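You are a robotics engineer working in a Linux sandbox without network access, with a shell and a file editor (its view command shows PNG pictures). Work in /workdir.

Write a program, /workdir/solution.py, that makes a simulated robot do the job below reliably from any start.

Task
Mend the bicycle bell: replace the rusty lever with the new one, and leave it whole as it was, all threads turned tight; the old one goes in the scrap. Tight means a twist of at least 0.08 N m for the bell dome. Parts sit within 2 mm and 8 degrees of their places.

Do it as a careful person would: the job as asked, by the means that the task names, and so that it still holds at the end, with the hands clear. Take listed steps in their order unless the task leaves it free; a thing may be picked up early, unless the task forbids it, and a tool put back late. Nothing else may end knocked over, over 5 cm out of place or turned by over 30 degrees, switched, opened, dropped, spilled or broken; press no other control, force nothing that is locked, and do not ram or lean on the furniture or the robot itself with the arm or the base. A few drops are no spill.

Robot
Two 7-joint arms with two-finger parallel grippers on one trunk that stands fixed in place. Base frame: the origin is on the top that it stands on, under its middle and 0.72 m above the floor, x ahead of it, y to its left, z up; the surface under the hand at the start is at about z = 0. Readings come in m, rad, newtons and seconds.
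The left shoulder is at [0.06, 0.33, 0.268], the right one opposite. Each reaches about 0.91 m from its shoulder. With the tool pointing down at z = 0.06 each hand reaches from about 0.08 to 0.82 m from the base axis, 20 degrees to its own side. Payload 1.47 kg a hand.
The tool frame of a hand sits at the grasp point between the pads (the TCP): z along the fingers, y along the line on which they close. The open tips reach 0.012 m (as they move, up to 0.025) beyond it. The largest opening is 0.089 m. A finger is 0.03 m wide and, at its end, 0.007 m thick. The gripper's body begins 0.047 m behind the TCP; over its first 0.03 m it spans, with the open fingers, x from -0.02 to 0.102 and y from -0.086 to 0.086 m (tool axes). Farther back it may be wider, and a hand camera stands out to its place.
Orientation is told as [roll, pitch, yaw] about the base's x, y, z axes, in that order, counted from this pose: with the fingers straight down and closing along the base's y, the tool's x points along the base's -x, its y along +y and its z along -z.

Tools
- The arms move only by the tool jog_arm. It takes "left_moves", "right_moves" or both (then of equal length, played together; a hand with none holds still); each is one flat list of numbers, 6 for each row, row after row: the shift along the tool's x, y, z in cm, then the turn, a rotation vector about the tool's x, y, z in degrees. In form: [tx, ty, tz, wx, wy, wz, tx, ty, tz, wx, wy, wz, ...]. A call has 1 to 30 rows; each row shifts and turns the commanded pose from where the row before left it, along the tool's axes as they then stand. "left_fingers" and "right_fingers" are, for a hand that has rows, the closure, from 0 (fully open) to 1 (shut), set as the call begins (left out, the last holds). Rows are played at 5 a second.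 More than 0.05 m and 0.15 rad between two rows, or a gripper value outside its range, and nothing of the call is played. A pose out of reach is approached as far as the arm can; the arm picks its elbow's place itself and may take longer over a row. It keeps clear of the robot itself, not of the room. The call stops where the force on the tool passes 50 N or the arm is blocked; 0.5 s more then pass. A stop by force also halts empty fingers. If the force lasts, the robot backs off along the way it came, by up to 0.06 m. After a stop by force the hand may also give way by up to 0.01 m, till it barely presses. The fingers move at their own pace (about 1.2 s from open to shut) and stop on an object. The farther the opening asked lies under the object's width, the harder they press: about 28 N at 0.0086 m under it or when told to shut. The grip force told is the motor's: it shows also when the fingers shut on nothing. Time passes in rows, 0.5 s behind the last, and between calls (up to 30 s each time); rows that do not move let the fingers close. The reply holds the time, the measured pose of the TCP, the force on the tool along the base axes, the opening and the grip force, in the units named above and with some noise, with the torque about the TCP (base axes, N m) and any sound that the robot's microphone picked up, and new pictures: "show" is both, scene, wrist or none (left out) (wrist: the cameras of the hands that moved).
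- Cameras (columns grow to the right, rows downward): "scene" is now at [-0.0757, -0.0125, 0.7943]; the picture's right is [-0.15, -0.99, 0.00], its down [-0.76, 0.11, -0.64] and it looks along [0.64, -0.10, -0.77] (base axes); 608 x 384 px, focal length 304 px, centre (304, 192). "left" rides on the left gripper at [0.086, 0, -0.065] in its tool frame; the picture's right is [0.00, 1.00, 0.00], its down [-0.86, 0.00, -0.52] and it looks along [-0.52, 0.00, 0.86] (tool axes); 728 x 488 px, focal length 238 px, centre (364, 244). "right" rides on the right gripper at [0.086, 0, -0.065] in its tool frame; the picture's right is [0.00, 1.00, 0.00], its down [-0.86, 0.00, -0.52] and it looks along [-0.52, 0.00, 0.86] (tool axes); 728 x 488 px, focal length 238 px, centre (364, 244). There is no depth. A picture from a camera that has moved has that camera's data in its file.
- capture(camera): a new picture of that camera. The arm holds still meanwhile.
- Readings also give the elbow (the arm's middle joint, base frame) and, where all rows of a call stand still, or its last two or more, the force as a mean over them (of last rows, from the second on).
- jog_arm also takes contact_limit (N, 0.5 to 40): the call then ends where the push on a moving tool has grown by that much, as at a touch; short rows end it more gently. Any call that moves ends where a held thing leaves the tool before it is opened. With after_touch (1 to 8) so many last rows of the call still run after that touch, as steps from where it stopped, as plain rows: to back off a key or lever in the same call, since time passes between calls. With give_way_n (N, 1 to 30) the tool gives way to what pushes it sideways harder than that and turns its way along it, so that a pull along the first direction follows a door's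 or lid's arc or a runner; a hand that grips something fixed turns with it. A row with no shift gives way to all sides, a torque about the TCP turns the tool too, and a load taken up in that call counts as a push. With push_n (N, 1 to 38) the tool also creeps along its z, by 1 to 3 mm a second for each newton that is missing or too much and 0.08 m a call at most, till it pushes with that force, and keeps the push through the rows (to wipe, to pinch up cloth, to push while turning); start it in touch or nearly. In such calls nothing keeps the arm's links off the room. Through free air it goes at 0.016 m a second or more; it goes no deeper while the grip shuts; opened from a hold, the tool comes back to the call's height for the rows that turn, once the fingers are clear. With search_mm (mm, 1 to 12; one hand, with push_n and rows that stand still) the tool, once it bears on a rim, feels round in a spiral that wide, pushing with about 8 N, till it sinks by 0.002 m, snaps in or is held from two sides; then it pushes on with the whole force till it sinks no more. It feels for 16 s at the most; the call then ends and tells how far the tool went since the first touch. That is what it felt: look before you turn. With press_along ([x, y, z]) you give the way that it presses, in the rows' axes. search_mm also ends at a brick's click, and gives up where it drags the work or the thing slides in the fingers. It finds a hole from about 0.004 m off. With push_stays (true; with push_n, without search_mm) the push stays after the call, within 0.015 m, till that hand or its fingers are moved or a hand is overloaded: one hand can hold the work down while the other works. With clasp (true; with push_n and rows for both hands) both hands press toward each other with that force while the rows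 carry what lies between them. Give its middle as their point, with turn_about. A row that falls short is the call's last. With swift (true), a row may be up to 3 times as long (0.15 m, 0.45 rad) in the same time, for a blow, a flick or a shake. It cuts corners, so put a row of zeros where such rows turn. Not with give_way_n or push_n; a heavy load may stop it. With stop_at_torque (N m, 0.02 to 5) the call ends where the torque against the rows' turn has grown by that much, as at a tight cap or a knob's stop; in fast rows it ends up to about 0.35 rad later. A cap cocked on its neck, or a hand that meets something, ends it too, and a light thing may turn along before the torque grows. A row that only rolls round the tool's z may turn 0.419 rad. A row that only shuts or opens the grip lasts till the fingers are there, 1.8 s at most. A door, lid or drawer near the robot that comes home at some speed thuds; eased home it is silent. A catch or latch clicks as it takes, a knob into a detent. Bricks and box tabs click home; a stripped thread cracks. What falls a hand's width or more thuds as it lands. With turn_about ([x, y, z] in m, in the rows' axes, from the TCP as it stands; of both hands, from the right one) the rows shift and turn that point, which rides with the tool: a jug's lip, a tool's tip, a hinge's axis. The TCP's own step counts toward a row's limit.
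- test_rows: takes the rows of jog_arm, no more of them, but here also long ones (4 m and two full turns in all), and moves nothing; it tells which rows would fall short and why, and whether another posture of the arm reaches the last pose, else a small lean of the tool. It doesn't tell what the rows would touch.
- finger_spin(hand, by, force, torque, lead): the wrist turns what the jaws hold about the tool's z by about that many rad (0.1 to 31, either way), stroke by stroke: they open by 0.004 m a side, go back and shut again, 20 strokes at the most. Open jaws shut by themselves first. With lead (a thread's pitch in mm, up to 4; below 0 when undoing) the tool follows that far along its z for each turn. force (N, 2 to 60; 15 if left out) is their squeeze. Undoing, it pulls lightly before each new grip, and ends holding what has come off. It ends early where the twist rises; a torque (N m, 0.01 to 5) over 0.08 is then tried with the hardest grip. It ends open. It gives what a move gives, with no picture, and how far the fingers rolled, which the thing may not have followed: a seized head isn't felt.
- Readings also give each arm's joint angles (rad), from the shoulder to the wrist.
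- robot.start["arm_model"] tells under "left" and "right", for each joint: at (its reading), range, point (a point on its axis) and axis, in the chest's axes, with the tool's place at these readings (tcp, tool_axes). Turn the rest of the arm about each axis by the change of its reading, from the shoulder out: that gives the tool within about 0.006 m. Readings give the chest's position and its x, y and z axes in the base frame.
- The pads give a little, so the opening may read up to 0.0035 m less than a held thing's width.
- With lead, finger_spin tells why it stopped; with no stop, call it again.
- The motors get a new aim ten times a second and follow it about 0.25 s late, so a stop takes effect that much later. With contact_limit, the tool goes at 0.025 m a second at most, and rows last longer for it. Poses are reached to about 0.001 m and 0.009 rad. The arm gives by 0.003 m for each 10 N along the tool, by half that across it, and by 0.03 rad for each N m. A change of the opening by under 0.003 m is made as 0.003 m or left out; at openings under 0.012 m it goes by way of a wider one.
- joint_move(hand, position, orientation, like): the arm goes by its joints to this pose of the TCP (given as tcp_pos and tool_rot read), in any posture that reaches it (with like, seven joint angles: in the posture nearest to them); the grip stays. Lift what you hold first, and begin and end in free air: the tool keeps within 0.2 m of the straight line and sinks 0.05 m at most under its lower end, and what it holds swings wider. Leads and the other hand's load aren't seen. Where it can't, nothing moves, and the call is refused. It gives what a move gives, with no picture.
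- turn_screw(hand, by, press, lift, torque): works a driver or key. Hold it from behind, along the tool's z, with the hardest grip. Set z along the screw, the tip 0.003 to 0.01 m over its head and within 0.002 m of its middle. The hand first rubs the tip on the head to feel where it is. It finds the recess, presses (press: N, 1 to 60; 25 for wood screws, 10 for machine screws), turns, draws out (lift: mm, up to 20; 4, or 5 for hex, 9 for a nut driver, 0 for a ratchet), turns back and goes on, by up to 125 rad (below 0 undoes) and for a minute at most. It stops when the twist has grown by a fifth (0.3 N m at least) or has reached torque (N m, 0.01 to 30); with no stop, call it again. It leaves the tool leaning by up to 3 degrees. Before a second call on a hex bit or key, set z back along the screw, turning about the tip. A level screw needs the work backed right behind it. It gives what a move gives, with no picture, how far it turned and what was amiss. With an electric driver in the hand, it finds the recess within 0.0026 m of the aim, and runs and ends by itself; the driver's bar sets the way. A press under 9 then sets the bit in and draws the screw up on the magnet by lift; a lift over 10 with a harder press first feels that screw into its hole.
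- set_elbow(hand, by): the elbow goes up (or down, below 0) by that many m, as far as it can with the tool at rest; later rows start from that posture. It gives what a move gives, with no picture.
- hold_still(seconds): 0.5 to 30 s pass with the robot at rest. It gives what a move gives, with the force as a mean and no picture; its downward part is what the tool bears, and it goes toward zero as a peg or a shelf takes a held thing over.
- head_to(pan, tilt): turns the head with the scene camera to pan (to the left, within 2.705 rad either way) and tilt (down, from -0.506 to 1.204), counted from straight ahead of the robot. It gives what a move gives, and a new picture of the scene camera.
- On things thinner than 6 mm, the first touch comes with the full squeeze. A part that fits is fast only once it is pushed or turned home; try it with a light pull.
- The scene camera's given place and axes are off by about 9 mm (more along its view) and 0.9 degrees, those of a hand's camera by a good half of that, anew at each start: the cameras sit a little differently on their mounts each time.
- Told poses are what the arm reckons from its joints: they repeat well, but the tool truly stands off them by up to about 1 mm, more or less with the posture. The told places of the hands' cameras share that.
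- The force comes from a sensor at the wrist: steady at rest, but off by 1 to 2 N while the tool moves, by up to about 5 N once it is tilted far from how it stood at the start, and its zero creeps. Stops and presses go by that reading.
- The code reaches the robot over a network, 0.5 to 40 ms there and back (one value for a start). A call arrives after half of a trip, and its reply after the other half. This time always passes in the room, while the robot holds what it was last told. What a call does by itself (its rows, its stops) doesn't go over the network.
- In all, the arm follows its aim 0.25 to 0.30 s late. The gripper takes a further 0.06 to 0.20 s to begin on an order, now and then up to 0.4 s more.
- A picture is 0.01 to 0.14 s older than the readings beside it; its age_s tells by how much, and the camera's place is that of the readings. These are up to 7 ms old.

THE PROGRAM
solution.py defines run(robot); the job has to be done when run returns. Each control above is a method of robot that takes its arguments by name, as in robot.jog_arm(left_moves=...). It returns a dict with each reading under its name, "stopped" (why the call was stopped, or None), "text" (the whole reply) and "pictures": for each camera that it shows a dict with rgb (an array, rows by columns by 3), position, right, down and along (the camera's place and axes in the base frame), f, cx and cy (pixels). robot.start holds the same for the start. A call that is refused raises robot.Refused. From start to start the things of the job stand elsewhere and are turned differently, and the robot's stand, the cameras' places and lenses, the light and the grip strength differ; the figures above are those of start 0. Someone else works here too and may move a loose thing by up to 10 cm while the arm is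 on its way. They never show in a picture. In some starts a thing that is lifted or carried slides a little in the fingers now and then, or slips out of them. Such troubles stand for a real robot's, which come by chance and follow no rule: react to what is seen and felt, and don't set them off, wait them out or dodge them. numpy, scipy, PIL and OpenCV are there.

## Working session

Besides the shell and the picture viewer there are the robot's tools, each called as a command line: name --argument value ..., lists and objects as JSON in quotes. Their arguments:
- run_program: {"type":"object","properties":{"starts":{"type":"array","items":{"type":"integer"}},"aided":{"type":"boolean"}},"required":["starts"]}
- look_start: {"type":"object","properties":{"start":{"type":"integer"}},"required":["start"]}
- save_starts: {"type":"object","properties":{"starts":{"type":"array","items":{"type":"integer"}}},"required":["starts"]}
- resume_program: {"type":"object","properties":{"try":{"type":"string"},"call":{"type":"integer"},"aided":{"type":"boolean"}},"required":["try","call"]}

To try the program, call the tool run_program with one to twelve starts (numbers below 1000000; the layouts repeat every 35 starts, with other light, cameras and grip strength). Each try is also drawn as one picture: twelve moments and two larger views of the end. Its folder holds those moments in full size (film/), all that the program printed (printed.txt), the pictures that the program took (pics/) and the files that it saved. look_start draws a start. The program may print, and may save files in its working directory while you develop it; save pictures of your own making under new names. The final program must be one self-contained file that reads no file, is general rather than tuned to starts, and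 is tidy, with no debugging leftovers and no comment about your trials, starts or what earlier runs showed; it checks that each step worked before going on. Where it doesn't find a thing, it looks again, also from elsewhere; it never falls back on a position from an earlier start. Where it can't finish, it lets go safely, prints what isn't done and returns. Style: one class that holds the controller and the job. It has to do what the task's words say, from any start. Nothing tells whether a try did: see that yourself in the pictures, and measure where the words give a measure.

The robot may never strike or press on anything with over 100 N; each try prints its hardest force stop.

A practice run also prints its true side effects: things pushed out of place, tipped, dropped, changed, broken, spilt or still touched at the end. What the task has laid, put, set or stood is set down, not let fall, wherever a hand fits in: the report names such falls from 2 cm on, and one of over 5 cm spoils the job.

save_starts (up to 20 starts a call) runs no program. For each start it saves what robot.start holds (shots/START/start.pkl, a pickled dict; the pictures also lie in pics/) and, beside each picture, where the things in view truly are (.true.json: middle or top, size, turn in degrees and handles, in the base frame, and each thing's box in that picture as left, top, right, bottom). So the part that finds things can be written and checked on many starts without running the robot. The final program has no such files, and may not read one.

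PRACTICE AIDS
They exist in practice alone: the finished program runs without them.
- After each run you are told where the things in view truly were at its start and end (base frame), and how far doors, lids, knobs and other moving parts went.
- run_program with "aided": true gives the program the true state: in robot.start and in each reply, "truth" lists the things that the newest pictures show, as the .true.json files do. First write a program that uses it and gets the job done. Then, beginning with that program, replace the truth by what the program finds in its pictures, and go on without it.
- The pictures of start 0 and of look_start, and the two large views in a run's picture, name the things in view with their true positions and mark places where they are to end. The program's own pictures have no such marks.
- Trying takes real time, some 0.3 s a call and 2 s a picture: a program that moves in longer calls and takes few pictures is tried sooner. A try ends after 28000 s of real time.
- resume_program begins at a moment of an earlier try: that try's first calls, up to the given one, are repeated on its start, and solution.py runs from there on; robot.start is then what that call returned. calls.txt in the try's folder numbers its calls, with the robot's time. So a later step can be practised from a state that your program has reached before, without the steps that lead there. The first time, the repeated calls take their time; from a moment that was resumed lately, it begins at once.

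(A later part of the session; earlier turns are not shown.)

```bash
cd /workdir && cat src/a_geometry.py src/c_robot.py
```

```text
"""Mends a bicycle bell: opens it, swaps the rusty lever for the new one and closes it tight again.

The things are known by their shapes and found by fitting these to the pictures. Poses are 4 x 4
matrices in the base frame; lengths are in m, but shapes and grips are written down in mm.
"""
from collections import namedtuple
from itertools import product
from types import SimpleNamespace

import cv2
import numpy as np
from scipy.spatial import ConvexHull
from scipy.spatial.transform import Rotation

MM = 0.001
DEG = np.pi / 180


# ---------------------------------------------------------------- poses

def pose(position=(0, 0, 0), rotation=None):
    matrix = np.eye(4)
    matrix[:3, 3] = position
    if rotation is not None:
        matrix[:3, :3] = rotation
    return matrix


def shift(x=0.0, y=0.0, z=0.0):
    return pose((x, y, z))


def turn(x=0.0, y=0.0, z=0.0):
    return pose(rotation=Rotation.from_rotvec([x, y, z]).as_matrix())


def at(x=0.0, y=0.0, z=0.0, yaw=0.0):
    """An upright pose from mm and degrees."""
    return shift(x * MM, y * MM, z * MM) @ turn(z=yaw * DEG)


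def nudge(numbers):
    """A pose from a shift and a rotation vector."""
    return shift(*numbers[:3]) @ turn(*numbers[3:6])


def inverse(matrix):
    return np.linalg.inv(matrix)


def apply(matrix, points):
    return np.asarray(points) @ matrix[:3, :3].T + matrix[:3, 3]


def difference(a, b):
    """The shift and the rotation vector, in the axes of pose a, that lead to pose b."""
    step = inverse(a) @ b
    return np.append(step[:3, 3], Rotation.from_matrix(step[:3, :3]).as_rotvec())


def distance(a, b):
    """How far two poses are apart, seen from above."""
    return np.linalg.norm(a[:2, 3] - b[:2, 3])


def yaw_of(matrix):
    return np.arctan2(matrix[1, 0], matrix[0, 0])


def tilt_of(matrix):
    return np.arccos(np.clip(matrix[2, 2], -1, 1))


def lean_of(axis):
    """The shortest turn from straight up to a unit vector, as a rotation vector."""
    heading = np.arctan2(axis[1], axis[0])
    return np.arccos(np.clip(axis[2], -1, 1)) * np.array([-np.sin(heading), np.cos(heading), 0])


def wrap(angle, period=2 * np.pi):
    return (angle + period / 2) % period - period / 2


def line(start, end, step, angle=0.14):
    """Poses along the straight way between two poses, without the first."""
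    way = difference(start, end)
    count = int(np.ceil(max(np.linalg.norm(way[:3]) / step, np.linalg.norm(way[3:]) / angle, 1e-6)))
    return [start @ nudge(way * k / count) for k in range(1, count + 1)]


DOWN = turn(y=np.pi)


# ---------------------------------------------------------------- shapes

Solid = namedtuple("Solid", "colour corners planes")


def solid(colour, corners, place=np.eye(4)):
    """A convex piece of one colour."""
    corners = apply(place, np.array(corners, float) * MM)
    return Solid(colour, corners, np.unique(ConvexHull(corners).equations.round(7), axis=0))


def box(xs, ys, zs):
    return list(product(xs, ys, zs))


# Applied to the eight corners of a box, this gives points all over it.
FILL = np.array([np.prod(box((1 - a, a), (1 - b, b), (1 - c, c)), axis=1)
                 for a, b, c in product(np.linspace(0, 1, 6), repeat=3)])


def block(xs, ys, zs, bevel):
    """Corners of a box with bevelled edges."""
    inner = [(low + bevel, high - bevel) for low, high in (xs, ys, zs)]
    return box(xs, inner[1], inner[2]) + box(inner[0], ys, inner[2]) + box(inner[0], inner[1], zs)


def lathe(profile, x=0.0, y=0.0):
    """Corners of a body of revolution about an upright axis, from (radius, height) pairs."""
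    angles = np.linspace(0, 2 * np.pi, 36 if profile[0][0] > 8 else 20, endpoint=False)
    return [(x + r * np.cos(a), y + r * np.sin(a), z) for r, z in profile for a in angles]


def disc(radius, bottom, top, x=0.0, y=0.0):
    return lathe([(radius, bottom), (radius, top)], x, y)


def rod(radius, start, end, height):
    """Corners of a level cylinder along x."""
    return [(z, y, x + height) for x, y, z in disc(radius, start, end)]


def corners_of(solids):
    return np.concatenate([piece.corners for piece in solids])


def middle_of(solids, place):
    """Upright axes in the middle of a body."""
    corners = apply(place, corners_of(solids))
    return pose((corners.min(0) + corners.max(0)) / 2)


def bottom_of(solids, place):
    return apply(place, corners_of(solids))[:, 2].min()


def stances(solids, up, level, step=15):
    """The poses, turned by so many degrees each, in which a body rests on a level with one of its directions up."""
    rest = turn(*-lean_of(np.divide(up, np.linalg.norm(up))))
    return [shift(z=level - bottom_of(solids, rest)) @ at(yaw=yaw) @ rest for yaw in range(0, 360, step)]


def entry(piece, origin, rays):
    """How far along each ray a solid begins; infinite where the ray misses it."""
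    height = piece.planes[:, :3] @ origin + piece.planes[:, 3]
    slope = rays @ piece.planes[:, :3].T
    reach = -height / np.where(np.abs(slope) < 1e-12, 1e-12, slope)
    near = np.where(slope < 0, reach, 0).max(1)
    far = np.where(slope >= 0, reach, np.inf).min(1)
    return np.where(near < far, near, np.inf)


def gap(points, solids, place, far=0.1):
    """A lower bound of the distance between some points and a body, told up to far."""
    local, least = apply(inverse(place), points), far
    for piece in solids:
        near = ((local > piece.corners.min(0) - far) & (local < piece.corners.max(0) + far)).all(1)
        least = (local[near] @ piece.planes[:, :3].T + piece.planes[:, 3]).max(1).min(initial=least)
    return least


def lever(pad, top, sides):
    """A lever about its pivot, with the thumb pad along x. Its top may look unlike its sides."""
    pieces = [solid(pad, block((18.2, 36), (-3.45, 3.45), (0, 14), 1.25))]
    for colour, arm, hub in ((sides, (0, 2.45), (0, 6.05)), (top, (2.45, 2.5), (6.05, 6.1))):
        pieces += [solid(colour, disc(4.95, *hub)), solid(colour, box((0, 20), (-3.5, 3.5), arm)),
                   solid(colour, box((0,), (-3, 3), arm) + box((22.3,), (-4.7, 4.7), arm), at(yaw=135))]
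    return pieces + [solid("steel", disc(2.1, 6.1, 6.15))]


def pin(height, place):
    return solid("chrome", lathe([(2, 0), (2, height - 1), (1.1, height)]), place)


# The places of the parts in the stand.
POST, PIVOT, AXLE = at(z=66), at(-9.06, -17.13, 66, -110), at(15.28, -3.18, 66, 164)
CAP = at(z=71.3, yaw=-110)

DOME = lathe([(29, 0), (29, 10), (27.5, 13.9), (22, 20.5), (12, 24.8), (2, 25.3)])
RACK = [solid("red", box((-68, 68), (-34, 34), (0, 5.8))),
        solid("red", box((-63.5, -48.7), (-16.6, 16.6), (3, 53.8))),
        solid("red", box((48.7, 63.5), (-16.6, 16.6), (3, 53.8))),
        solid("steel", rod(11.1, -81, 64, 38.7)),
        solid("black", rod(15, 64, 150, 38.7))]
BASE = [solid("steel", disc(28.25, -0.5, 0), POST),
        solid("steel", box((0, 22.9), (-10.4, 10.4), (-0.5, 0)), PIVOT),
        pin(25.1, POST), pin(8, PIVOT), pin(10.4, AXLE)]
TRAY_WALLS = [box((55,), (-43, 43), (0, 24)) + box((52,), (-48, 48), (0, 24)),
              box((-48, 48), (50,), (0, 24)) + box((-53, 53), (47,), (0, 24))]

# The first solid of each thing has the colour by which it is looked for.
SHAPES = {
    "stand": RACK + BASE,
    "bell": [solid("gold", DOME, CAP), *RACK, *BASE],
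    "dome": [solid("gold", DOME)],
    "striker": [solid("black", box((-21.9, 21.9), (-4.95, 4.95), (13.6, 16.4))),
                solid("gold", disc(5.6, 16.7, 18.35, 16.1)),
                solid("gold", disc(5.6, 16.7, 18.35, -16.1)),
                solid("black", disc(5.6, 13.6, 17.3)),
                solid("hole", disc(2.1, 17.3, 17.35)),
                solid("black", disc(4.9, 0, 13.6))],
    "gear": [solid("cream", disc(10.6, 6, 8.5)),
             solid("cream", disc(4.45, 0, 12.1)),
             solid("hole", disc(2.1, 12.1, 12.15)),
             solid("hole", disc(2.1, -0.05, 0))],
    "rusty lever": lever("rust", "rust", "rust"),
    "new lever": lever("blue", "chrome", "steel"),
    "tray": [solid("gold", box((-55, 55), (-43, 43), (0, 4)) + box((-48, 48), (-50, 50), (0, 4))),
             *(solid("gold", wall, at(yaw=yaw)) for wall, yaw in product(TRAY_WALLS, (0, 180)))],
    "leaflet": [solid("cream", FILL @ (box((-210, 210), (-97, 97), (4,)) + box((-210, 210), (55, 65), (265,))))],
}

# Room that is kept round the thin post, which could pass between the points that stand for the hand.
GUARD = [solid("steel", disc(10, 66, 91))]


# ---------------------------------------------------------------- the table top

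CELL = 0.01
CELLS = np.stack(np.meshgrid(np.arange(-0.2, 1.1, CELL), np.arange(-1, 1, CELL), indexing="ij"), -1)


def leaflet_likeness(views, place):
    """How well a pose explains the pictures: the face is pale with red drawings, and hides the table."""
    x, z = np.meshgrid(np.arange(-0.2, 0.21, 0.01), np.arange(0.01, 0.26, 0.01))
    face = apply(place, np.stack([x, -0.097 + 0.57 * z, z], -1))
    pale, red, table = (np.any([shows(view, colour, face) for view in views], 0).mean()
                        for colour in ("cream", "red", "table"))
    return pale * min(red / 0.01, 1) * (1 - table) ** 4


def find_leaflet(views, bare, stand):
    """The pose of the leaflet that faces the stand, by its footprint in the bare table; None if it is not seen."""
    grid = np.stack(np.meshgrid(*[np.arange(-28, 29) * CELL] * 2, indexing="ij"), -1)
    best, found = 0.08, None
    for yaw in np.arange(0, 360, 3) * DEG:
        x, y = np.moveaxis(grid @ turn(z=yaw)[:2, :2], -1, 0)
        front, depth = np.abs(x) < 0.21, np.abs(y + 0.047) < 0.05
        zones = (front & depth, front & (np.abs(y + 0.112) < 0.015), depth & (np.abs(np.abs(x) - 0.225) < 0.015))
        under, before, beside = (cv2.filter2D(bare.astype(np.float32), -1, zone / zone.sum()) for zone in zones)
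        x, y = np.moveaxis((stand[:2, 3] - CELLS) @ turn(z=yaw)[:2, :2], -1, 0)
        scores = (1 - under) ** 2 * before * (0.5 + beside) / 1.5 * (np.abs(x) < -1.5 * y) * (np.hypot(x, y) < 0.6)
        for row, column in np.argwhere((scores == cv2.dilate(scores, np.ones((15, 15)))) & (scores > 0.25)):
            place = shift(*CELLS[row, column], stand[2, 3]) @ turn(z=yaw)
            score = scores[row, column] * leaflet_likeness(views, place)
            if score > best:
                best, found = score, place
    if found is None:
        return None
    fits = [fit(views, SHAPES["leaflet"], found @ at(x), (20, 5, 0, 0, 0, 2), reaches=(20, 10, 5, 3))
            for x in (0, -25, 25)]
    return max(fits, key=lambda result: result[1])[0]


def table_top(bare, stand, points):
    """The bare table round the stand, which glare may split into patches, and the lines round it and some points."""
    labels = cv2.connectedComponents(cv2.morphologyEx(bare.astype(np.uint8), cv2.MORPH_OPEN, np.ones((3, 3))))[1]
    near = labels[(labels > 0) & (np.linalg.norm(CELLS - stand[:2, 3], axis=-1) < 0.35)]
    patches = np.isin(labels, near) & (np.bincount(labels.ravel())[labels] > 150)
    return patches, ConvexHull(np.vstack([CELLS[patches], stand[:2, 3], points])).equations


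def is_littered(view, spot, bodies):
    """Whether a picture shows something on the table round a spot, other than the bodies."""
    grid = np.array([(x, y, 0) for x, y in product(range(-44, 45, 2), repeat=2) if np.hypot(x, y) < 45])
    points = apply(spot, grid * MM)
    pixels = project(view, points)
    hidden = cv2.dilate(paint(view, [*bodies, *view.covers], (0, 0), view.size), np.ones((9, 9)))
    seen = inside(view, pixels)
    column, row = pixels[seen].round().astype(int).T
    return np.sum((hidden[row, column] == 0) & ~shows(view, "table", points[seen])) > 30


# ---------------------------------------------------------------- the robot's shape

HANDS = ("left", "right")
WIDEST = 0.089
FINGER = 15 * MM
UPPER_ARM, FOREARM, WRIST_BACK, WRIST_SIDE = 0.298, 0.351, 0.247, 0.076
PALM = box((-33, 33), (-55, 55), (-58, -45))


def tip_reach(opening):
    """How far the fingertips stand out beyond the TCP."""
    return np.interp(opening, [0, 0.008, 0.02, 0.04, 0.058, 0.07, WIDEST],
                     [24.6, 25.5, 25.7, 24.6, 21.9, 19.1, 12.6]) * MM


def finger_corners(opening, slack=0.0):
    """The eight corners, in mm and tool axes, of each finger and of its linkage."""
    half, tip, side = opening / 2 / MM - slack, tip_reach(opening) / MM + slack, FINGER / MM + slack
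    finger = ((half, half + 7 + 2 * slack, tip), (half, half + 14 + 2 * slack, tip - 45))
    linkage = ((half, half + 22, tip - 45), (0, 55 + 0.7 * half, -70))
    return [[(x, sign * y, z) for x in (-side, side) for inner, outer, z in levels for y in (inner, outer)]
            for levels in (finger, linkage) for sign in (-1, 1)]


def hand_points(opening):
    """Points that fill the fingers, the gripper's body and its camera, in tool axes."""
    body = box((-58, 40), (-70, 70), (-85, -170))
    camera = [(x, y, z) for front, z in ((82, -47), (120, -95)) for x in (-20, front) for y in (-45, 45)]
    return np.concatenate([FILL @ corners for corners in [*finger_corners(opening), body, camera]]) * MM


def arm_points(shoulder, tool):
    """Points along an arm with its elbow up, from the shoulder to the gripper; None beyond its reach."""
    back = tool[:3, 3] - WRIST_BACK * tool[:3, 2]
    away = (back - shoulder) * [1, 1, 0]
    away -= (away @ tool[:3, 2]) * tool[:3, 2]
    wrist = back - WRIST_SIDE * away / np.linalg.norm(away)
    length = np.linalg.norm(wrist - shoulder)
    if not 0.14 < length < 0.635:
        return None
    along = (wrist - shoulder) / length
    upward = np.array([0, 0, 1]) - along[2] * along
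    share = (UPPER_ARM ** 2 + length ** 2 - FOREARM ** 2) / (2 * length)
    elbow = shoulder + share * along + np.sqrt(UPPER_ARM ** 2 - share ** 2) * upward / np.linalg.norm(upward)
    joints = [shoulder, elbow, wrist, back, (back + tool[:3, 3]) / 2]
    return np.concatenate([np.linspace(a, b, 8) for a, b in zip(joints, joints[1:])])


def wrist_stretched(arm, tool):
    """Whether the hand leans out so far that it comes in line with the forearm, where the wrist flips over."""
    away, forearm = tool[:2, 3] - arm[0, :2], (arm[15] - arm[8]) / FOREARM
    radius = np.linalg.norm(away)
    return (forearm @ tool[:3, 2] > np.cos(24 * DEG)
            or tool[:2, 2] @ away / radius > np.sin(np.interp(radius, [0.55, 0.8], [33, 47]) * DEG))


def to_polar(shoulder, tool):
    """A tool pose as radius, azimuth and height about a shoulder, twist, roll and pitch.

    The twist runs from 0 to a full turn, as the last joint does, which cannot pass 0.
    """
    x, y = tool[:2, 3] - shoulder[:2]
    azimuth = np.arctan2(y, x)
    local = turn(z=-azimuth) @ tool @ DOWN
    lean = lean_of(local[:3, 2])
    twist = yaw_of(turn(*-lean) @ local) % (2 * np.pi)
    return np.array([np.hypot(x, y), azimuth, tool[2, 3], twist, *apply(turn(z=-twist), lean)[:2]])


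def from_polar(shoulder, radius, azimuth, height, twist, *lean):
    return shift(*shoulder[:2], height) @ turn(z=azimuth) @ shift(radius) @ turn(z=twist) @ turn(*lean) @ DOWN


def sweep(start, end, height, bowed):
    """Polar poses in small steps at a height from over one to over another.

    If bowed, the way is higher in its middle and nearer to an easy reach, and the hand is upright there.
    """
    change, lean = end - start, max(np.hypot(*start[4:]), np.hypot(*end[4:]))
    shifts = (np.hypot(change[0], change[1] * max(start[0], end[0])) + 0.4 * bowed) / 0.03
    turns = (abs(change[1] + change[3]) + np.hypot(*change[4:]) + np.pi * lean * bowed) / 0.12
    places = np.linspace(start, end, int(max(shifts, turns)) + 2)
    arch = np.sin(np.linspace(0, np.pi, len(places))) * bowed
    places[:, 0] += arch * np.clip(0.45 - places[:, 0], -0.1, 0.1)
    places[:, 2] = height + 0.07 * arch
    places[:, 4:] *= 1 - arch[:, None]
    return places


def outward(lean, twist):
    """The roll and the pitch with which the fingers point away from the shoulder."""
    return apply(turn(z=-twist), (0, -lean, 0))[:2]


# ---------------------------------------------------------------- the parts of the bell

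# seat: its pose in the stand; tips: where the fingertips take it; width: the opening that holds it;
# pin: how high over its seat it meets its pin; period: the turn after which it looks the same, 0 if round;
# pinches: pairs of points by which it can be held.
Part = namedtuple("Part", "seat tips width pin period pinches")

# tool: the tool's pose in the part; width: the opening expected on the part; least: the least that counts as a hold;
# opening, shut: the openings that are asked for to come at the part and to hold it.
Grip = namedtuple("Grip", "tool width least opening shut")

LEVER = Part(PIVOT, at(30, 0, 4.3), 7 * MM, 8 * MM, 360 * DEG,
             [((28, -3.5, 7), (28, 3.5, 7)), ((28, -3.5, 13), (28, 3.5, 13)), ((28, 0, 0), (28, 0, 14)),
              ((36, 0, 7), (-19.1, 12.4, 1.2)), ((0, 3.5, 0), (0, 3.5, 6.1)), ((0, -3.5, 0), (0, -3.5, 6.1))])
PARTS = {"dome": Part(CAP, at(z=2.8), 57 * MM, 6 * MM, 0, [((0, -28.5, 5), (0, 28.5, 5))]),
         "striker": Part(POST, at(-6, 0, 11.3, 180), 10.8 * MM, 24.9 * MM, 180 * DEG,
                         [((0, -5.4, 12), (0, 5.4, 12)), ((-21.9, 0, 14.5), (21.9, 0, 14.5))]),
         "gear": Part(AXLE, at(-4, 0, 4), 19.6 * MM, 10.4 * MM, 0, [((0, -9.8, 7.2), (0, 9.8, 7.2))]),
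         "rusty lever": LEVER,
         "new lever": LEVER}

# The directions in a thing that may point up when it lies at rest.
UP, UNDER = (0, 0, 1), (0, 0, -1)
LEVER_RESTS = [UP, (0, 1, 0), (-0.31, -0.95, 0), (0.29, 0, -0.96), (0, -0.56, -0.83)]
RESTS = {"dome": [UP, UNDER],
         "striker": [UP, UNDER, (0, 1, 0.11), (-0.63, 0, 0.78)],
         "gear": [UP, UNDER, (0.68, 0, 0.73), (1, 0, 0)],
         "rusty lever": LEVER_RESTS,
         "new lever": LEVER_RESTS,
         "tray": [UP]}

# Poses in the stand in which a dropped part is not found by its colours: the dome hung on the post by its rim,
# and the pale gear on the pale base.
GEAR_FLIP = at(z=12.1) @ DOWN
PERCHES = {"dome": [at(yaw=yaw) @ at(6, 0, 64.7) @ turn(y=65 * DEG) for yaw in range(0, 360, 30)],
           "gear": [spot @ side for side in (np.eye(4), GEAR_FLIP) for spot in (PIVOT @ at(z=6.1), *(
               POST @ at(x, y) for x, y in product(range(-24, 25, 8), repeat=2) if np.hypot(x, y) < 25))]}

DOME_TOP = 96.6 * MM            # over the table
TRAY_FLOOR = 4 * MM
PLAY = 11 * MM                  # by which the fingers open wider than a part
ROOM = {"leaflet": 25 * MM}     # the distance that is kept from a thing, where it is more than usual
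ARM_ROOM = 0.07                 # the distance that the middle line of an arm keeps from all things
BACK = shift(z=-0.045)          # from where the tool comes at a loose part
LIFT = 0.035                    # how high a part is carried over where it is to go
HOVER = 0.06                    # how high the tool waits over the bell and the tray
HIGH = 0.33                     # the height that clears everything on the table
STROKE = 45 * DEG               # how far the hand turns to either side as it works the thread
RESERVE = 5 * DEG               # of the thread, left unused before its hard stop
TIGHT = 0.115                   # N m, safely over the 0.08 that is asked
CAUGHT = 0.2                    # N m, at the end of a stroke that should have run freely
ATTEMPTS = 15                   # for each step of the job


def grip_of(tool, width, firm=True):
    least = width - 3 * MM if firm else 3 * MM
    return Grip(tool, width, least, width + PLAY, max(least - 7 * MM, 0))


def fitting_grips(name):
    """The grips, in a part's axes, with which it goes in and out of the bell; the best first."""
    part, grips = PARTS[name], []
    for yaw, pitch in product((0, np.pi), (0,) if name == "dome" else (0, -6 * DEG, 6 * DEG)):
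        tips = part.tips @ turn(z=yaw) @ shift(z=FINGER * abs(np.sin(pitch))) @ DOWN @ turn(y=pitch)
        grips.append(grip_of(tips @ shift(z=-tip_reach(part.width)), part.width))
    return grips


def spins(name):
    """The turns about its axis that leave a part as it is; the smallest first."""
    step = round(PARTS[name].period / DEG) or 30
    return [at(yaw=yaw) for yaw in sorted(range(0, 360, step), key=lambda yaw: abs(wrap(yaw, 360)))]


def turned_like(name, place, other):
    """Of the poses in which a part looks the same, the one that is turned most like another pose."""
    angle, period = difference(place, other)[5], PARTS[name].period
    return place @ turn(z=angle - (wrap(angle, period) if period else 0))


def gear_end(view, place, side):
    """How far one end of the gear stands out over its wheel, by its dark hole, and how its brightness ripples."""
    lengths, angles = np.meshgrid(np.arange(1.5, 7.5, 0.1), np.arange(0, 360, 5) * DEG, indexing="ij")

    def rings(radius):
        points = np.stack([radius * np.cos(angles), radius * np.sin(angles), 7.25 + side * (1.25 + lengths)], -1)
        pixels = project(view, apply(place, points * MM)).astype(np.float32)
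        return cv2.remap(view.rgb, pixels, None, cv2.INTER_CUBIC).mean(2)

    best = (rings(2.8) - rings(1.6)).mean(1).argmax()
    return lengths[best, 0], np.abs(np.fft.rfft(rings(3.9)[best]))[9:11].max() / 36


def gear_is_reversed(views, place):
    """Whether the gear's ends are mixed up in a pose: its pinion is longer than its hub, and has teeth."""
    votes = 0
    for view in views:
        wheel = fit([view], SHAPES["gear"][:1], place, (3, 3, 0, 0, 0, 0))[0]
        sight = apply(inverse(wheel), view.camera[:3, 3])
        side, slant = np.sign(sight[2]), np.arccos(abs(sight[2]) / np.linalg.norm(sight))
        if slant < 55 * DEG:
            length, ripple = gear_end(view, wheel, side)
            votes += side * np.tanh(np.log(ripple / 3 + 1e-6) + (length - 3.9) / 0.43 * (slant > 20 * DEG))
    return votes > 0


def setting_pitch(name, held, width):
    """The pitch at which the hand sets a part down best, upright and from no height, and how bad that is."""
    pitches = np.arange(-42, 73) * DEG
    ups = np.array([np.sin(pitches), 0 * pitches, -np.cos(pitches)])
    tilts = np.arccos(np.clip(held[:3, 2] @ ups, -1, 1))
    falls = (apply(held, corners_of(SHAPES[name])) @ ups).min(0) - (hand_points(width) @ ups).min(0)
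    costs = (tilts + 0.1 * np.abs(pitches)) / DEG + (np.maximum(falls, 0) / (6 * MM)) ** 2
    return pitches[costs.argmin()], costs.min()


def pinch_grips(name, place, ends):
    """Cost, tool pose and width of each grip on two points of a part that keeps off the rest of it and the ground.

    The fingers close level or, where one point is much higher, also straight along the line between the two.
    """
    x, y, z = ends[1] - ends[0]
    slope, corners = np.arctan2(z, np.hypot(x, y)), apply(place, corners_of(SHAPES[name]))
    rolls = () if abs(slope) > 22 * DEG else (0.0, slope) if abs(slope) > 9 * DEG else (0.0,)
    pitches, asides = (0, 15, -15, 30, -30, -42, 45, 58, 68), (0, 4, -4, 8, -8, 11, -11)
    for roll, side in product(rolls, (1, -1)):
        width = np.hypot(x, y) / np.cos(roll)
        tip, hand = tip_reach(width), hand_points(width)
        middle = pose(ends.mean(0)) @ turn(z=np.arctan2(-side * x, side * y)) @ turn(x=side * roll) @ DOWN
        for pitch, aside in product(pitches, asides):
            tool = middle @ turn(y=pitch * DEG) @ shift(aside * MM, 0, -tip)
            across, _, along = apply(inverse(tool), ends).T
            room = (apply(tool, hand)[:, 2].min() - corners[:, 2].min() - 0.8 * MM) / np.cos(pitch * DEG)
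            hold = min(5 * MM, tip + room - along.max())
            tool = tool @ shift(z=along.max() + hold - tip)
            x_off, y_off, depth = apply(inverse(tool), corners).T
            in_the_way = (np.abs(x_off) < FINGER + MM) & (np.abs(y_off) > width / 2 + 2 * MM) & (depth < tip + MM)
            if hold > 1.8 * MM and np.abs(across).max() < 12 * MM and not in_the_way.any():
                cost = setting_pitch(name, inverse(tool) @ place, width)[1] - 2 * hold / MM
                yield cost + 0.1 * abs(pitch) + 0.2 * abs(aside) + 30 * (abs(aside) > 8), inverse(place) @ tool, width


def span_of(corners, direction):
    """Where two faces that close along a level direction meet a body, as points straight across from each other."""
    along = corners @ direction
    middle = np.mean([corners[np.abs(along - end) < 0.5 * MM].mean(0) for end in (along.min(), along.max())], 0)
    return middle + np.outer((-0.5, 0.5), direction) * np.ptp(along)


def loose_grips(name, place):
    """The grips, in a part's axes, that take it however it lies.

    Those come first that can set it down most upright, and those last that just close on its outermost points.
    """
    lean, corners = lean_of(place[2, :3]), apply(place, corners_of(SHAPES[name]))
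    facing = place @ turn(z=np.arctan2(-lean[0], lean[1]) * (PARTS[name].period == 0))
    firm = [apply(facing @ spin, np.array(ends) * MM)
            for spin in spins(name) if spin[0, 0] > -0.1 for ends in PARTS[name].pinches]
    rough = [span_of(corners, at(yaw=yaw)[:3, 0]) for yaw in range(0, 180, 20)]
    for pinches in (firm, rough):
        rated = sorted((grip for ends in pinches for grip in pinch_grips(name, place, ends)), key=lambda grip: grip[0])
        yield from (grip_of(tool, width, pinches is firm) for _, tool, width in rated)


def presses(name, place):
    """Tool poses with the shut fingertips on top of one piece of a part and off the rest; the most upright first."""
    pieces = [apply(place, piece.corners) for piece in SHAPES[name]]
    tops = np.unique([piece[piece[:, 2] > piece[:, 2].max() - MM].mean(0).round(3) for piece in pieces], axis=0)
    tip, hand = np.array(box((-10, 10), (-4, 4), (0,))) * MM + [0, 0, tip_reach(0)], hand_points(0)
    for lean, heading, yaw in product((0, 15, 30, 45, 60), range(0, 360, 30), range(0, 360, 30)):
        tool = at(yaw=heading) @ turn(y=lean * DEG) @ at(yaw=yaw) @ DOWN
        corners = apply(tool, tip)
        lowest = corners[corners[:, 2] < corners[:, 2].min() + MM].mean(0)
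        for top in sorted(tops, key=lambda top: -top[2]) if lean or not heading else ():
            target = pose(top - lowest) @ tool
            if gap(apply(shift(z=MM + 8 * MM * np.sin(lean * DEG)) @ target, hand), SHAPES[name], place, MM) > 0:
                yield target
```

```bash
cd /workdir && sed -n 1,470p src/d_job.py
```

```text
# ---------------------------------------------------------------- the robot at work

class BellMender:
    """The controller and the job. A step that does not work raises RuntimeError."""

    def __init__(self, robot):
        self.robot = robot
        self.state = robot.start
        self.hand = self.main_hand = "right"
        chest = pose(self.state["chest position"], np.array(self.state["chest axes"]).T)
        self.model = self.state["arm_model"]
        self.shoulders = {hand: apply(chest, self.model[hand]["point"][1]) for hand in HANDS}
        self.mounts = {}                            # the pose of each hand's camera in its tool
        self.places = {}                            # the poses of the things that lie about or sit in the bell
        self.lost = {}                              # the last poses of the things that have to be looked for
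        self.seats = {}                             # where the parts belong
        self.seated = set()                         # the parts that are on their pins
        self.load = self.held = self.grip = None    # the part in the hand, its pose in the tool, and the grip
        self.misses = []                            # tool poses at which a grip failed
        self.bare = np.zeros(CELLS.shape[:2], bool)
        self.table_edges = np.zeros((1, 3))
        self.level = 0.0

    # ------------------------------------------------------------ readings

    def tool(self):
        rotation = Rotation.from_euler("xyz", self.state[f"{self.hand}_tool_rot"]).as_matrix()
        return pose(self.state[f"{self.hand}_tcp_pos"], rotation) @ DOWN

    def width(self):
        return self.state[f"{self.hand}_grip_width"]

    def force(self):
        return np.array(self.state[f"{self.hand}_ft_force"])

    def torque(self):
        return self.state[f"{self.hand}_ft_torque"][2]

    def polar(self, tool):
        return to_polar(self.shoulders[self.hand], tool)

    def look(self):
        """A new picture of the working hand's camera."""
        picture, tool = self.robot.capture(camera=self.hand)["pictures"][self.hand], self.tool()
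        fingers = [solid("black", corners) for corners in [*finger_corners(self.width(), slack=1.0), PALM]]
        mount = self.mounts.setdefault(self.hand, inverse(tool) @ camera_of(picture))
        return view_of(picture, tool, mount, [(fingers, tool)])

    def bodies(self, without=None):
        return [(SHAPES[name], place) for name, place in self.places.items() if name != without]

    def carried(self):
        return SHAPES[self.load], self.tool() @ self.held

    def holds(self, grip):
        return grip.least < self.width() < grip.width + 3 * MM

    def note(self, reply):
        """Takes over the readings after a move, and notices if the load is gone."""
        self.state = reply
        if self.load and ("left the tool" in (reply["stopped"] or "") or self.width() < self.grip.shut + 2 * MM):
            name, self.load = self.load, None
            self.lost[name] = self.tool() @ self.held
            raise RuntimeError(f"the {name} slipped out of the fingers")

    # ------------------------------------------------------------ moving

    def rows(self, poses):
        """The steps that lead from where the tool is through the poses."""
        return [difference(a, b) for a, b in zip([self.tool(), *poses], poses)]

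    def moves(self, rows):
        return {f"{self.hand}_moves": (np.array(rows) * np.repeat([100, 1 / DEG], 3)).ravel().tolist()}

    def jog(self, rows, opening=None, **options):
        """Plays rows of steps. Tells whether the robot stopped on the way."""
        if opening is not None:
            options[f"{self.hand}_fingers"] = float(np.clip(1 - opening / WIDEST, 0, 1))
        for first in range(0, len(rows), 30):
            self.note(self.robot.jog_arm(**self.moves(rows[first:first + 30]), **options))
            if self.state["stopped"]:
                return True
        return False

    def stay(self, rows=1, **options):
        return self.jog(np.zeros((rows, 6)), **options)

    def slide(self, target, step=0.02, **options):
        return self.jog(self.rows(line(self.tool(), target, step)), **options)

    def rise(self, height, step=0.02, **options):
        return self.slide(shift(z=height) @ self.tool(), step, **options)

    def spin(self, angle, step=22.5 * DEG, **options):
        """Sets the fingers, then turns the upright tool about its axis, anticlockwise seen from above."""
        count = int(np.ceil(abs(angle) / step - 0.05))
        return self.jog([np.zeros(6)] + [np.eye(6)[5] * -angle / max(count, 1)] * count, **options)

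    def touch_down(self, target, early, late):
        """Goes straight down to a pose, the last of the way by feel. Tells how far over it the tool met something."""
        if not self.slide(shift(z=early) @ target, 5 * MM, contact_limit=4):
            self.slide(shift(z=-late) @ target, 1 * MM, contact_limit=2)
        return self.tool()[2, 3] - target[2, 3]

    def follow(self, path, opening):
        """Travels along a path. The elbow swings out as the hand turns, so it is raised again on the way."""
        for leg in np.array_split(path, len(path) // 16 + 1):
            if self.jog(self.rows(leg), opening) or np.linalg.norm(self.tool()[:3, 3] - leg[-1][:3, 3]) > 0.01:
                raise RuntimeError("the hand did not get to where it was sent")
            arm = arm_points(self.shoulders[self.hand], self.tool())
            if arm is not None and arm[7, 2] - self.state[f"{self.hand}_elbow"][2] > 0.015:
                self.note(self.robot.set_elbow(hand=self.hand, by=0.3))
        if self.state[f"{self.hand}_joint angles"][5] < -0.3:
            self.use(self.hand)
            raise RuntimeError("the wrist had flipped over")

    def over_table(self, points):
        return (points[..., :2] @ self.table_edges[:, :2].T + self.table_edges[:, 2] <= 0).all()

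    def clear(self, poses, opening, near=False, without=None):
        """Whether the arm reaches all the poses while it, the hand and its load keep off the table and the things.

        With near, they may come close. A leaning hand has to stay over the table: what is beside that is not known.
        """
        shoulder, hand = self.shoulders[self.hand], hand_points(opening)
        arms = [arm_points(shoulder, tool) for tool in poses]
        if any(arm is None for arm in arms) or any(map(wrist_stretched, arms, poses)):
            return False
        if self.load:
            hand = np.concatenate([hand, apply(self.held, corners_of(SHAPES[self.load]))])
        points, arms = np.concatenate([apply(tool, hand) for tool in poses]), np.concatenate(arms)
        if points[:, 2].min() < self.level or arms[:, 2].min() < self.level + 0.05:
            return False
        if any(tilt_of(tool @ DOWN) > 20 * DEG for tool in poses):
            if not all(self.over_table(body[body[:, 2] < 0.2]) for body in (points, arms)):
                return False
        for name, place in self.places.items():
            solids = SHAPES[name] + (GUARD if name == "stand" and not near else [])
            room = 2 * MM if near else ROOM.get(name, 4 * MM)
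            if name != without and (gap(points, solids, place, room) < room or gap(arms, solids, place) < ARM_ROOM):
                return False
        return True

    def route(self, target, opening, onward):
        """A free way to a pose (to some height, round the shoulder, and on to it) that the arm can go on from."""
        start, end = self.polar(self.tool()), self.polar(target)
        low, high = sorted((start[2], end[2]))
        heights = [high, *np.arange(high + 0.03, HIGH + 0.05, 0.04), *np.arange(low, high, 0.05)[::-1]]
        for bowed, height in product((False, True), heights):
            across = [from_polar(self.shoulders[self.hand], *place) for place in sweep(start, end, height, bowed)]
            away, onto = line(self.tool(), across[0], 0.03), across[1:] + line(across[-1], target, 0.03)
            if self.clear(onto if height >= start[2] else away + onto, opening):
                path = away + onto
                probe = path[::len(path) // 24 + 1] + [target, *onward]
                verdict = self.robot.test_rows(**self.moves(self.rows(probe)))["text"]
                return path if "every row is in reach" in verdict else None
        return None

    def go(self, target, opening=None, goal=None, without=None):
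        """Travels to a pose, if there is a way there and from there straight on to the goal. Tells whether it went.

        The thing named by without does not count as in the way to the goal.
        """
        width = self.width() if opening is None else opening
        onward = [] if goal is None else line(target, shift(z=2.5 * MM) @ goal, 4 * MM)
        if not (15 * DEG < self.polar(target)[3] < 345 * DEG and self.clear([target], width)
                and (not onward or self.clear(onward, width, True, without))):
            return False
        if abs(width - self.width()) > 0.01:
            self.stay(opening=opening)              # the test of reach goes by the fingers as they stand
        path = self.route(target, width, onward[-1:])
        if path:
            self.follow(path, opening)
        return bool(path)

    def swing(self, radius, azimuth, twist, height=HIGH + 0.03):
        """Goes by the joints, high over everything, to a posture with the elbow up."""
        target = from_polar(self.shoulders[self.hand], radius, azimuth, height, twist)
        if np.abs(difference(self.tool(), target)).max() < 0.02:
            return
        sign = np.sign(self.model[self.hand]["axis"][0][2])
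        move = dict(hand=self.hand, position=target[:3, 3].tolist(), orientation=[0, 0, float(wrap(azimuth + twist))],
                    like=[float(sign * azimuth), -0.4, 0.0, 1.9, 0.0, 1.5, float(sign * (np.pi - twist))])
        self.rise(max(HIGH + 0.03 - self.tool()[2, 3], 0), 0.03)
        try:
            self.note(self.robot.joint_move(**move))
        except self.robot.Refused:
            self.slide(pose(target[:3, 3], self.tool()[:3, :3]), 0.03)
            self.note(self.robot.joint_move(**move))

    def stand_aside(self, hand):
        self.hand = hand
        self.swing(0.26, np.sign(self.shoulders[hand][1]) * 65 * DEG, np.pi, 0.45)

    def use(self, hand):
        """Takes the other arm out of the way and brings this one over the bell."""
        self.stand_aside(HANDS[hand == "left"])
        self.hand = hand
        radius, azimuth = self.polar(self.places["stand"])[:2]
        self.swing(np.clip(radius, 0.25, 0.52), azimuth, 45 * DEG)

    # ------------------------------------------------------------ finding the bell

    def lookouts(self, place, height, twist):
        """Tool poses from which to look at a place: over it, or else from higher up and nearer to the bell."""
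        toward = (self.places["stand"] - place)[:3, 3] / max(distance(self.places["stand"], place), 0.15)
        for back, up in [(0, 0), (0, 0.06), (0.06, 0.06), (0.12, 0.08)] if height < HIGH else [(0, 0)]:
            radius, azimuth = self.polar(pose(back * toward) @ place)[:2]
            radius = np.clip(radius, 0.22, 0.78 if height < 0.12 else 0.67 if height < HIGH else 0.52)
            aside = 0.06 / radius * np.sign(np.pi - twist) * (height >= HIGH)
            lean = outward(np.interp(radius, [0.67, 0.78], [0, 27]) * DEG, twist)
            yield from_polar(self.shoulders[self.hand], radius, azimuth + aside, self.level + height + up, twist, *lean)

    def look_round(self, place, height):
        """Pictures from over a place, with the hand turned all ways; from high up, also from both sides of it."""
        twists = np.array([45, 135, 225, 315])[::1 if self.polar(self.tool())[3] < np.pi else -1] * DEG
        return [self.look() for twist in twists
                if any(self.go(target, WIDEST) for target in self.lookouts(place, height, twist))]

    def look_with_head(self):
        """Pictures of the whole table, with both arms out of the way."""
        for hand in HANDS:
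            self.stand_aside(hand)
        return [view_of(self.robot.head_to(pan=pan, tilt=0.95)["pictures"]["scene"]) for pan in (0.0, -0.8, 0.8)]

    def spot_bell(self, views):
        """The score and the pose of what looks most like the bell on its stand."""
        poses = stances(SHAPES["bell"], UP, self.level, 10)
        found = [pair for view in views for pair in sightings(view, SHAPES["bell"], poses, [], np.zeros(2), 1.0)]
        return max(found, key=lambda pair: pair[0], default=(0.0, None))

    def find_bell(self):
        """Finds the bell and brings the nearer hand over it. Returns that hand's pictures of all around."""
        score, place = self.spot_bell(view_of(picture) for picture in self.robot.start["pictures"].values())
        for _ in range(3):
            if score < 0.3:
                score, place = self.spot_bell(self.look_with_head())
            if place is None:
                continue
            self.places["stand"] = place
            self.main_hand = min(HANDS, key=lambda hand: distance(pose(self.shoulders[hand]), place))
            self.use(self.main_hand)
            views = self.look_round(place, HIGH)
            score, place = self.spot_bell(views)
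            if score < 0.45:
                score = 0.0
            elif distance(place, self.places["stand"]) < 0.06:
                self.places["stand"] = place
                return views
        raise RuntimeError("the bell was not found")

    def calibrate(self, views, spread, guesses=None):
        """Fits the stand's pose and the mount of the hand's camera to pictures of the bell from several sides."""
        shape = SHAPES["bell" if "dome" in self.seated else "stand"]
        others = [(SHAPES[name], self.places[name]) for name in self.seated - {"dome"}]
        if guesses:
            guesses = [fit([view], shape, guess, (10, 10, 5, 1, 1, 6), others, (10, 6, 3, 2))[0]
                       for view, guess in zip(views, guesses)]
        place, share, mount = fit(views, shape, self.places["stand"], spread, others, (10, 6, 3, 2, 2),
                                  mount=self.mounts.get(self.hand), guesses=guesses)
        if share < 0.6:
            raise RuntimeError("the stand does not look as it should")
        self.mounts[self.hand] = mount
        return place

    def set_stand(self, place):
        self.places["stand"], self.level = place, place[2, 3]
        self.seats = {name: place @ part.seat for name, part in PARTS.items()}
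        self.places.update({name: self.seats[name] for name in self.seated})

    def feel_dome(self):
        """How much higher than expected the dome's top is, by a touch of the shut fingers."""
        top = self.seats["dome"] @ shift(z=DOME_TOP - CAP[2, 3] + tip_reach(0))
        for spin in spins("dome"):
            target = top @ spin @ DOWN
            if self.go(shift(z=0.02) @ target, 0.0):
                height = self.touch_down(target, 6 * MM, 6 * MM)
                touched = self.state["stopped"]
                self.rise(0.02)
                if touched and abs(height) < 6 * MM:
                    return height
                break
        raise RuntimeError("the dome was not felt where it was seen")

    def survey(self, *names):
        """Measures the bell, and finds the free table, the leaflet and the named things."""
        self.places, self.lost, self.seated, self.level = {}, {}, set(PARTS) - {"new lever"}, 0.0
        views = self.find_bell()
        self.set_stand(self.places["stand"])
        guesses = [self.spot_bell([view]) for view in views]
        guesses = [place if score > 0.4 else self.places["stand"] for score, place in guesses]
        self.set_stand(self.calibrate(views, (10, 10, 1, 0, 0, 6), guesses))
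        cells = np.dstack([CELLS, np.full(CELLS.shape[:2], self.level)])
        bare = np.any([shows(view, "table", cells) for view in views], 0)
        shoulders = [shoulder[:2] for shoulder in self.shoulders.values()]
        self.bare, self.table_edges = table_top(bare, self.places["stand"], shoulders)
        leaflet = find_leaflet(views, bare, self.places["stand"])
        if leaflet is not None:
            self.places["leaflet"] = leaflet
        views += self.look_round(self.places["stand"], 0.145)
        self.set_stand(self.calibrate(views, (3, 3, 1, 0, 0, 2)))
        self.set_stand(shift(z=self.feel_dome()) @ self.places["stand"])
        self.set_stand(self.calibrate(views, (3, 3, 0, 0, 0, 2)))
        for name in names:
            self.locate(name, views)

    # ------------------------------------------------------------ finding loose things

    def clues(self, name, views, rests, step):
        """What looks like a thing lying on the table: (score, pose, picture), the likeliest first."""
        solids, others, near = SHAPES[name], self.bodies(name), self.places["stand"][:2, 3]
        found = [(score, place, view) for view, up in product(views, rests)
                 for score, place in sightings(view, solids, stances(solids, up, self.level, step), others, near, 0.7)
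                 if self.over_table(place[:3, 3])]
        return sorted(found, key=lambda clue: -clue[0])

    def locate(self, name, views):
        """Notes where the pictures show a thing standing upright; if they do not, it counts as lost."""
        fits = [fit([view], SHAPES[name], place, (6, 6, 0, 0, 0, 10), self.bodies(name))
                for score, place, view in self.clues(name, views, [UP], 10)[:3] if score > 0.3]
        place, share, _ = max(fits, key=lambda result: result[1], default=(None, 0.0, None))
        if share > 0.5:
            self.places[name] = place
        else:
            self.lost[name] = self.places["stand"]

    def lose(self, name):
        """Notes that a thing has to be looked for."""
        if name in self.places:
            self.lost[name] = self.places.pop(name)
        self.seated.discard(name)

    def confirm(self, name):
        """Checks by a picture that a thing is where it is thought to be, and measures it there. If not, it is lost."""
        last = self.places[name]
        flat_disc = name in PARTS and not PARTS[name].period and abs(last[2, 2]) > 0.97
        spread = (*((0.4, 0.4, 1.5) if name in self.seated else (6, 6, 0)), 0, 0, 0 if flat_disc else 10)
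        view, others = self.look(), self.bodies(name) + ([self.carried()] if self.load else [])
        place, share, _ = max((fit([view], SHAPES[name], last, spread, others, reaches, pose(last[:3, 3]))
                               for reaches in ((5, 3, 2, 2), (12, 8, 5, 3, 2))), key=lambda result: result[1])
        moved = np.linalg.norm(place[:3, 3] - last[:3, 3])
        flipped = name == "gear" and self.stands(name) and gear_is_reversed([view], place)
        if flipped or not (share > 0.4 and moved < 2 * MM or share > 0.6 and name not in self.seated):
            self.lose(name)
            return False
        self.places[name] = pose(last[:3, 3], place[:3, :3]) if name in self.seated else place
        return True

    def inspect(self, name, near):
        """Looks closely at a place from all sides. If a lost thing lies there, notes how, and tells so."""
        ledges = [("tray", 0.08, TRAY_FLOOR), ("stand", 0.09, 5.8 * MM), ("stand", 0.05, POST[2, 3])]
        heights = [0.0] + [height for thing, radius, height in ledges
                           if thing in self.places and distance(self.places[thing], near) < radius]
        views, seat = self.look_round(near, heights[-1] + 0.08), self.seats.get(name)
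        if not views:
            return False
        vacant = name in PARTS and all(PARTS[other] is not PARTS[name] for other in self.seated)
        last, perches = self.lost[name], [self.places["stand"] @ perch for perch in PERCHES.get(name, ())]
        guesses = [guess for guess in [last, *perches] + [seat] * vacant if distance(guess, near) < 0.06]
        score, place = recognise(views, SHAPES[name], RESTS[name], self.level + np.array(heights), self.bodies(),
                                 near[:2, 3], guesses)
        if place is None:
            return False
        on_pin = vacant and distance(place, seat) < 2.5 * MM and tilt_of(place) < 8 * DEG
        on_pin = on_pin and -2 * MM < place[2, 3] - seat[2, 3] < PARTS[name].pin
        if score < (0.4 if on_pin or name == "tray" else 0.6 if len(views) > 1 else 0.8):
            return False
        if on_pin:
            raised = place[2, 3] - seat[2, 3]
            place = shift(z=raised * (raised > 2 * MM)) @ seat @ turn(z=difference(seat, place)[5])
            self.seated.add(name)
        elif name == "gear" and gear_is_reversed(views, place):
            place = place @ GEAR_FLIP
        del self.lost[name]
        self.places[name] = turned_like(name, place, seat if on_pin else last) if name in PARTS else place
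        moved = self.places[name] @ inverse(last)
        self.misses = [moved @ miss if distance(miss, last) < 0.04 else miss for miss in self.misses]
        return True

    def suspects(self, name):
        """Places at which a lost thing may lie, as seen from over its last place and then from all round the bell."""
        stand, last = self.places["stand"], self.lost[name]
        if last[2, 3] < self.level + 0.04:
            yield last
        elif distance(last, stand) < 0.03:
            yield stand
        stations = [(stand, HIGH)] + [(stand @ at(yaw=yaw) @ shift(0.2), HIGH) for yaw in (270, 180, 90, 0)]
        for place, height in [(last, 0.19), *stations]:
            for score, guess, _ in self.clues(name, self.look_round(place, height), RESTS[name], 30)[:12]:
                if score > 0.3:
                    yield middle_of(SHAPES[name], guess)
            yield from (last, stand)

    def search(self, name):
        """Inspects the places at which a lost thing may lie. Tells whether it is found."""
        tried = []
        for place in self.suspects(name):
            if all(distance(place, other) > 0.03 for other in tried):
                if self.inspect(name, place):
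                    return True
                tried.append(place)
        return False

    def call_other_hand(self):
        """Brings the other hand over the bell in place of the main one, and measures how its camera sits."""
        self.use(HANDS[self.main_hand == "left"])
        self.calibrate(self.look_round(self.places["stand"], HIGH), (0.5, 0.5, 0.5, 0, 0, 0))

    def find_lost(self):
        for name in list(self.lost):
            if not self.search(name):
                self.call_other_hand()
                if not self.search(name):
                    raise RuntimeError(f"the {name} was not found")
                self.use(self.main_hand)

    def stands(self, name):
        """Whether a part is known to stand upright on the table."""
        place = self.places.get(name)
        return place is not None and tilt_of(place) < 8 * DEG and place[2, 3] < self.level + 3 * MM

    def in_tray(self, name):
        middle = inverse(self.places["tray"]) @ middle_of(SHAPES[name], self.places[name])
        return np.abs(middle[:2, 3]).max() < 50 * MM and middle[2, 3] < 24 * MM

    # ------------------------------------------------------------ what the hand holds

    def has_slid(self, view):
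        """Whether a picture shows the load turned or shifted between the fingers. If so, notes how it sits now."""
        solids, last = self.carried()
        pinch = self.tool() @ shift(z=tip_reach(self.grip.width) - 4 * MM)
        place, share = last, 0.0
        for pitch, drop in ((0, 0), (0, 4), (-7, 2), (7, 2), (-15, 3), (15, 3), (-24, 5), (24, 5)):
            guess = pinch @ shift(z=drop * MM) @ turn(y=pitch * DEG) @ inverse(pinch) @ last
            other, better, _ = fit([view], solids, guess, (1, 1, 2, 1, 8, 1), self.bodies(), axes=pinch)
            if better > share + 0.1:
                place, share = other, better
        change = difference(pinch, place @ inverse(last) @ pinch)
        limit = (9 if self.load == "gear" else 3.5) * DEG
        if share < 0.45 or (abs(change[4]) < limit and abs(change[2]) < 2 * MM):
            return False
        self.held = inverse(self.tool()) @ place
        return True

    def measure_load(self, view):
        """Finds exactly how the load sits in the fingers. The hand can make up for a small part's slight lean."""
        if self.has_slid(view) and (self.load == "dome" or tilt_of(DOWN @ self.held) > 10 * DEG):
            raise RuntimeError(f"the {self.load} has slid in the fingers")
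        solids, last = self.carried()
        spread = (3, 1, 0.3, 0.5, 4 if self.load == "striker" else 1, 1)
        fits = [fit([view], solids, last @ at(x), spread, self.bodies()) for x in (0, -3, 3)]
        place, share, _ = max(fits, key=lambda result: result[1])
        if share < 0.4:
            raise RuntimeError(f"the {self.load} does not sit in the fingers as it should")
        self.held = inverse(self.tool()) @ place

    def measure_seat(self, name, view):
        """The seat of a part as this very picture shows it."""
        others = [(RACK, self.places["stand"]), *self.bodies("stand"), self.carried()]
        place, share, _ = fit([view], BASE, self.places["stand"], (0.3, 0.3, 0, 0, 0, 0.1), others, (3, 2, 2))
        return place @ PARTS[name].seat if share > 0.5 else self.seats[name]

    # ------------------------------------------------------------ taking

    def good_grips(self, name):
        """The grips with which the main hand can work at a part's seat."""
        shoulder, spare = self.shoulders[self.main_hand], 20 * DEG + STROKE * (name == "dome")
        targets = [(grip, self.seats[name] @ grip.tool) for grip in fitting_grips(name)]
```

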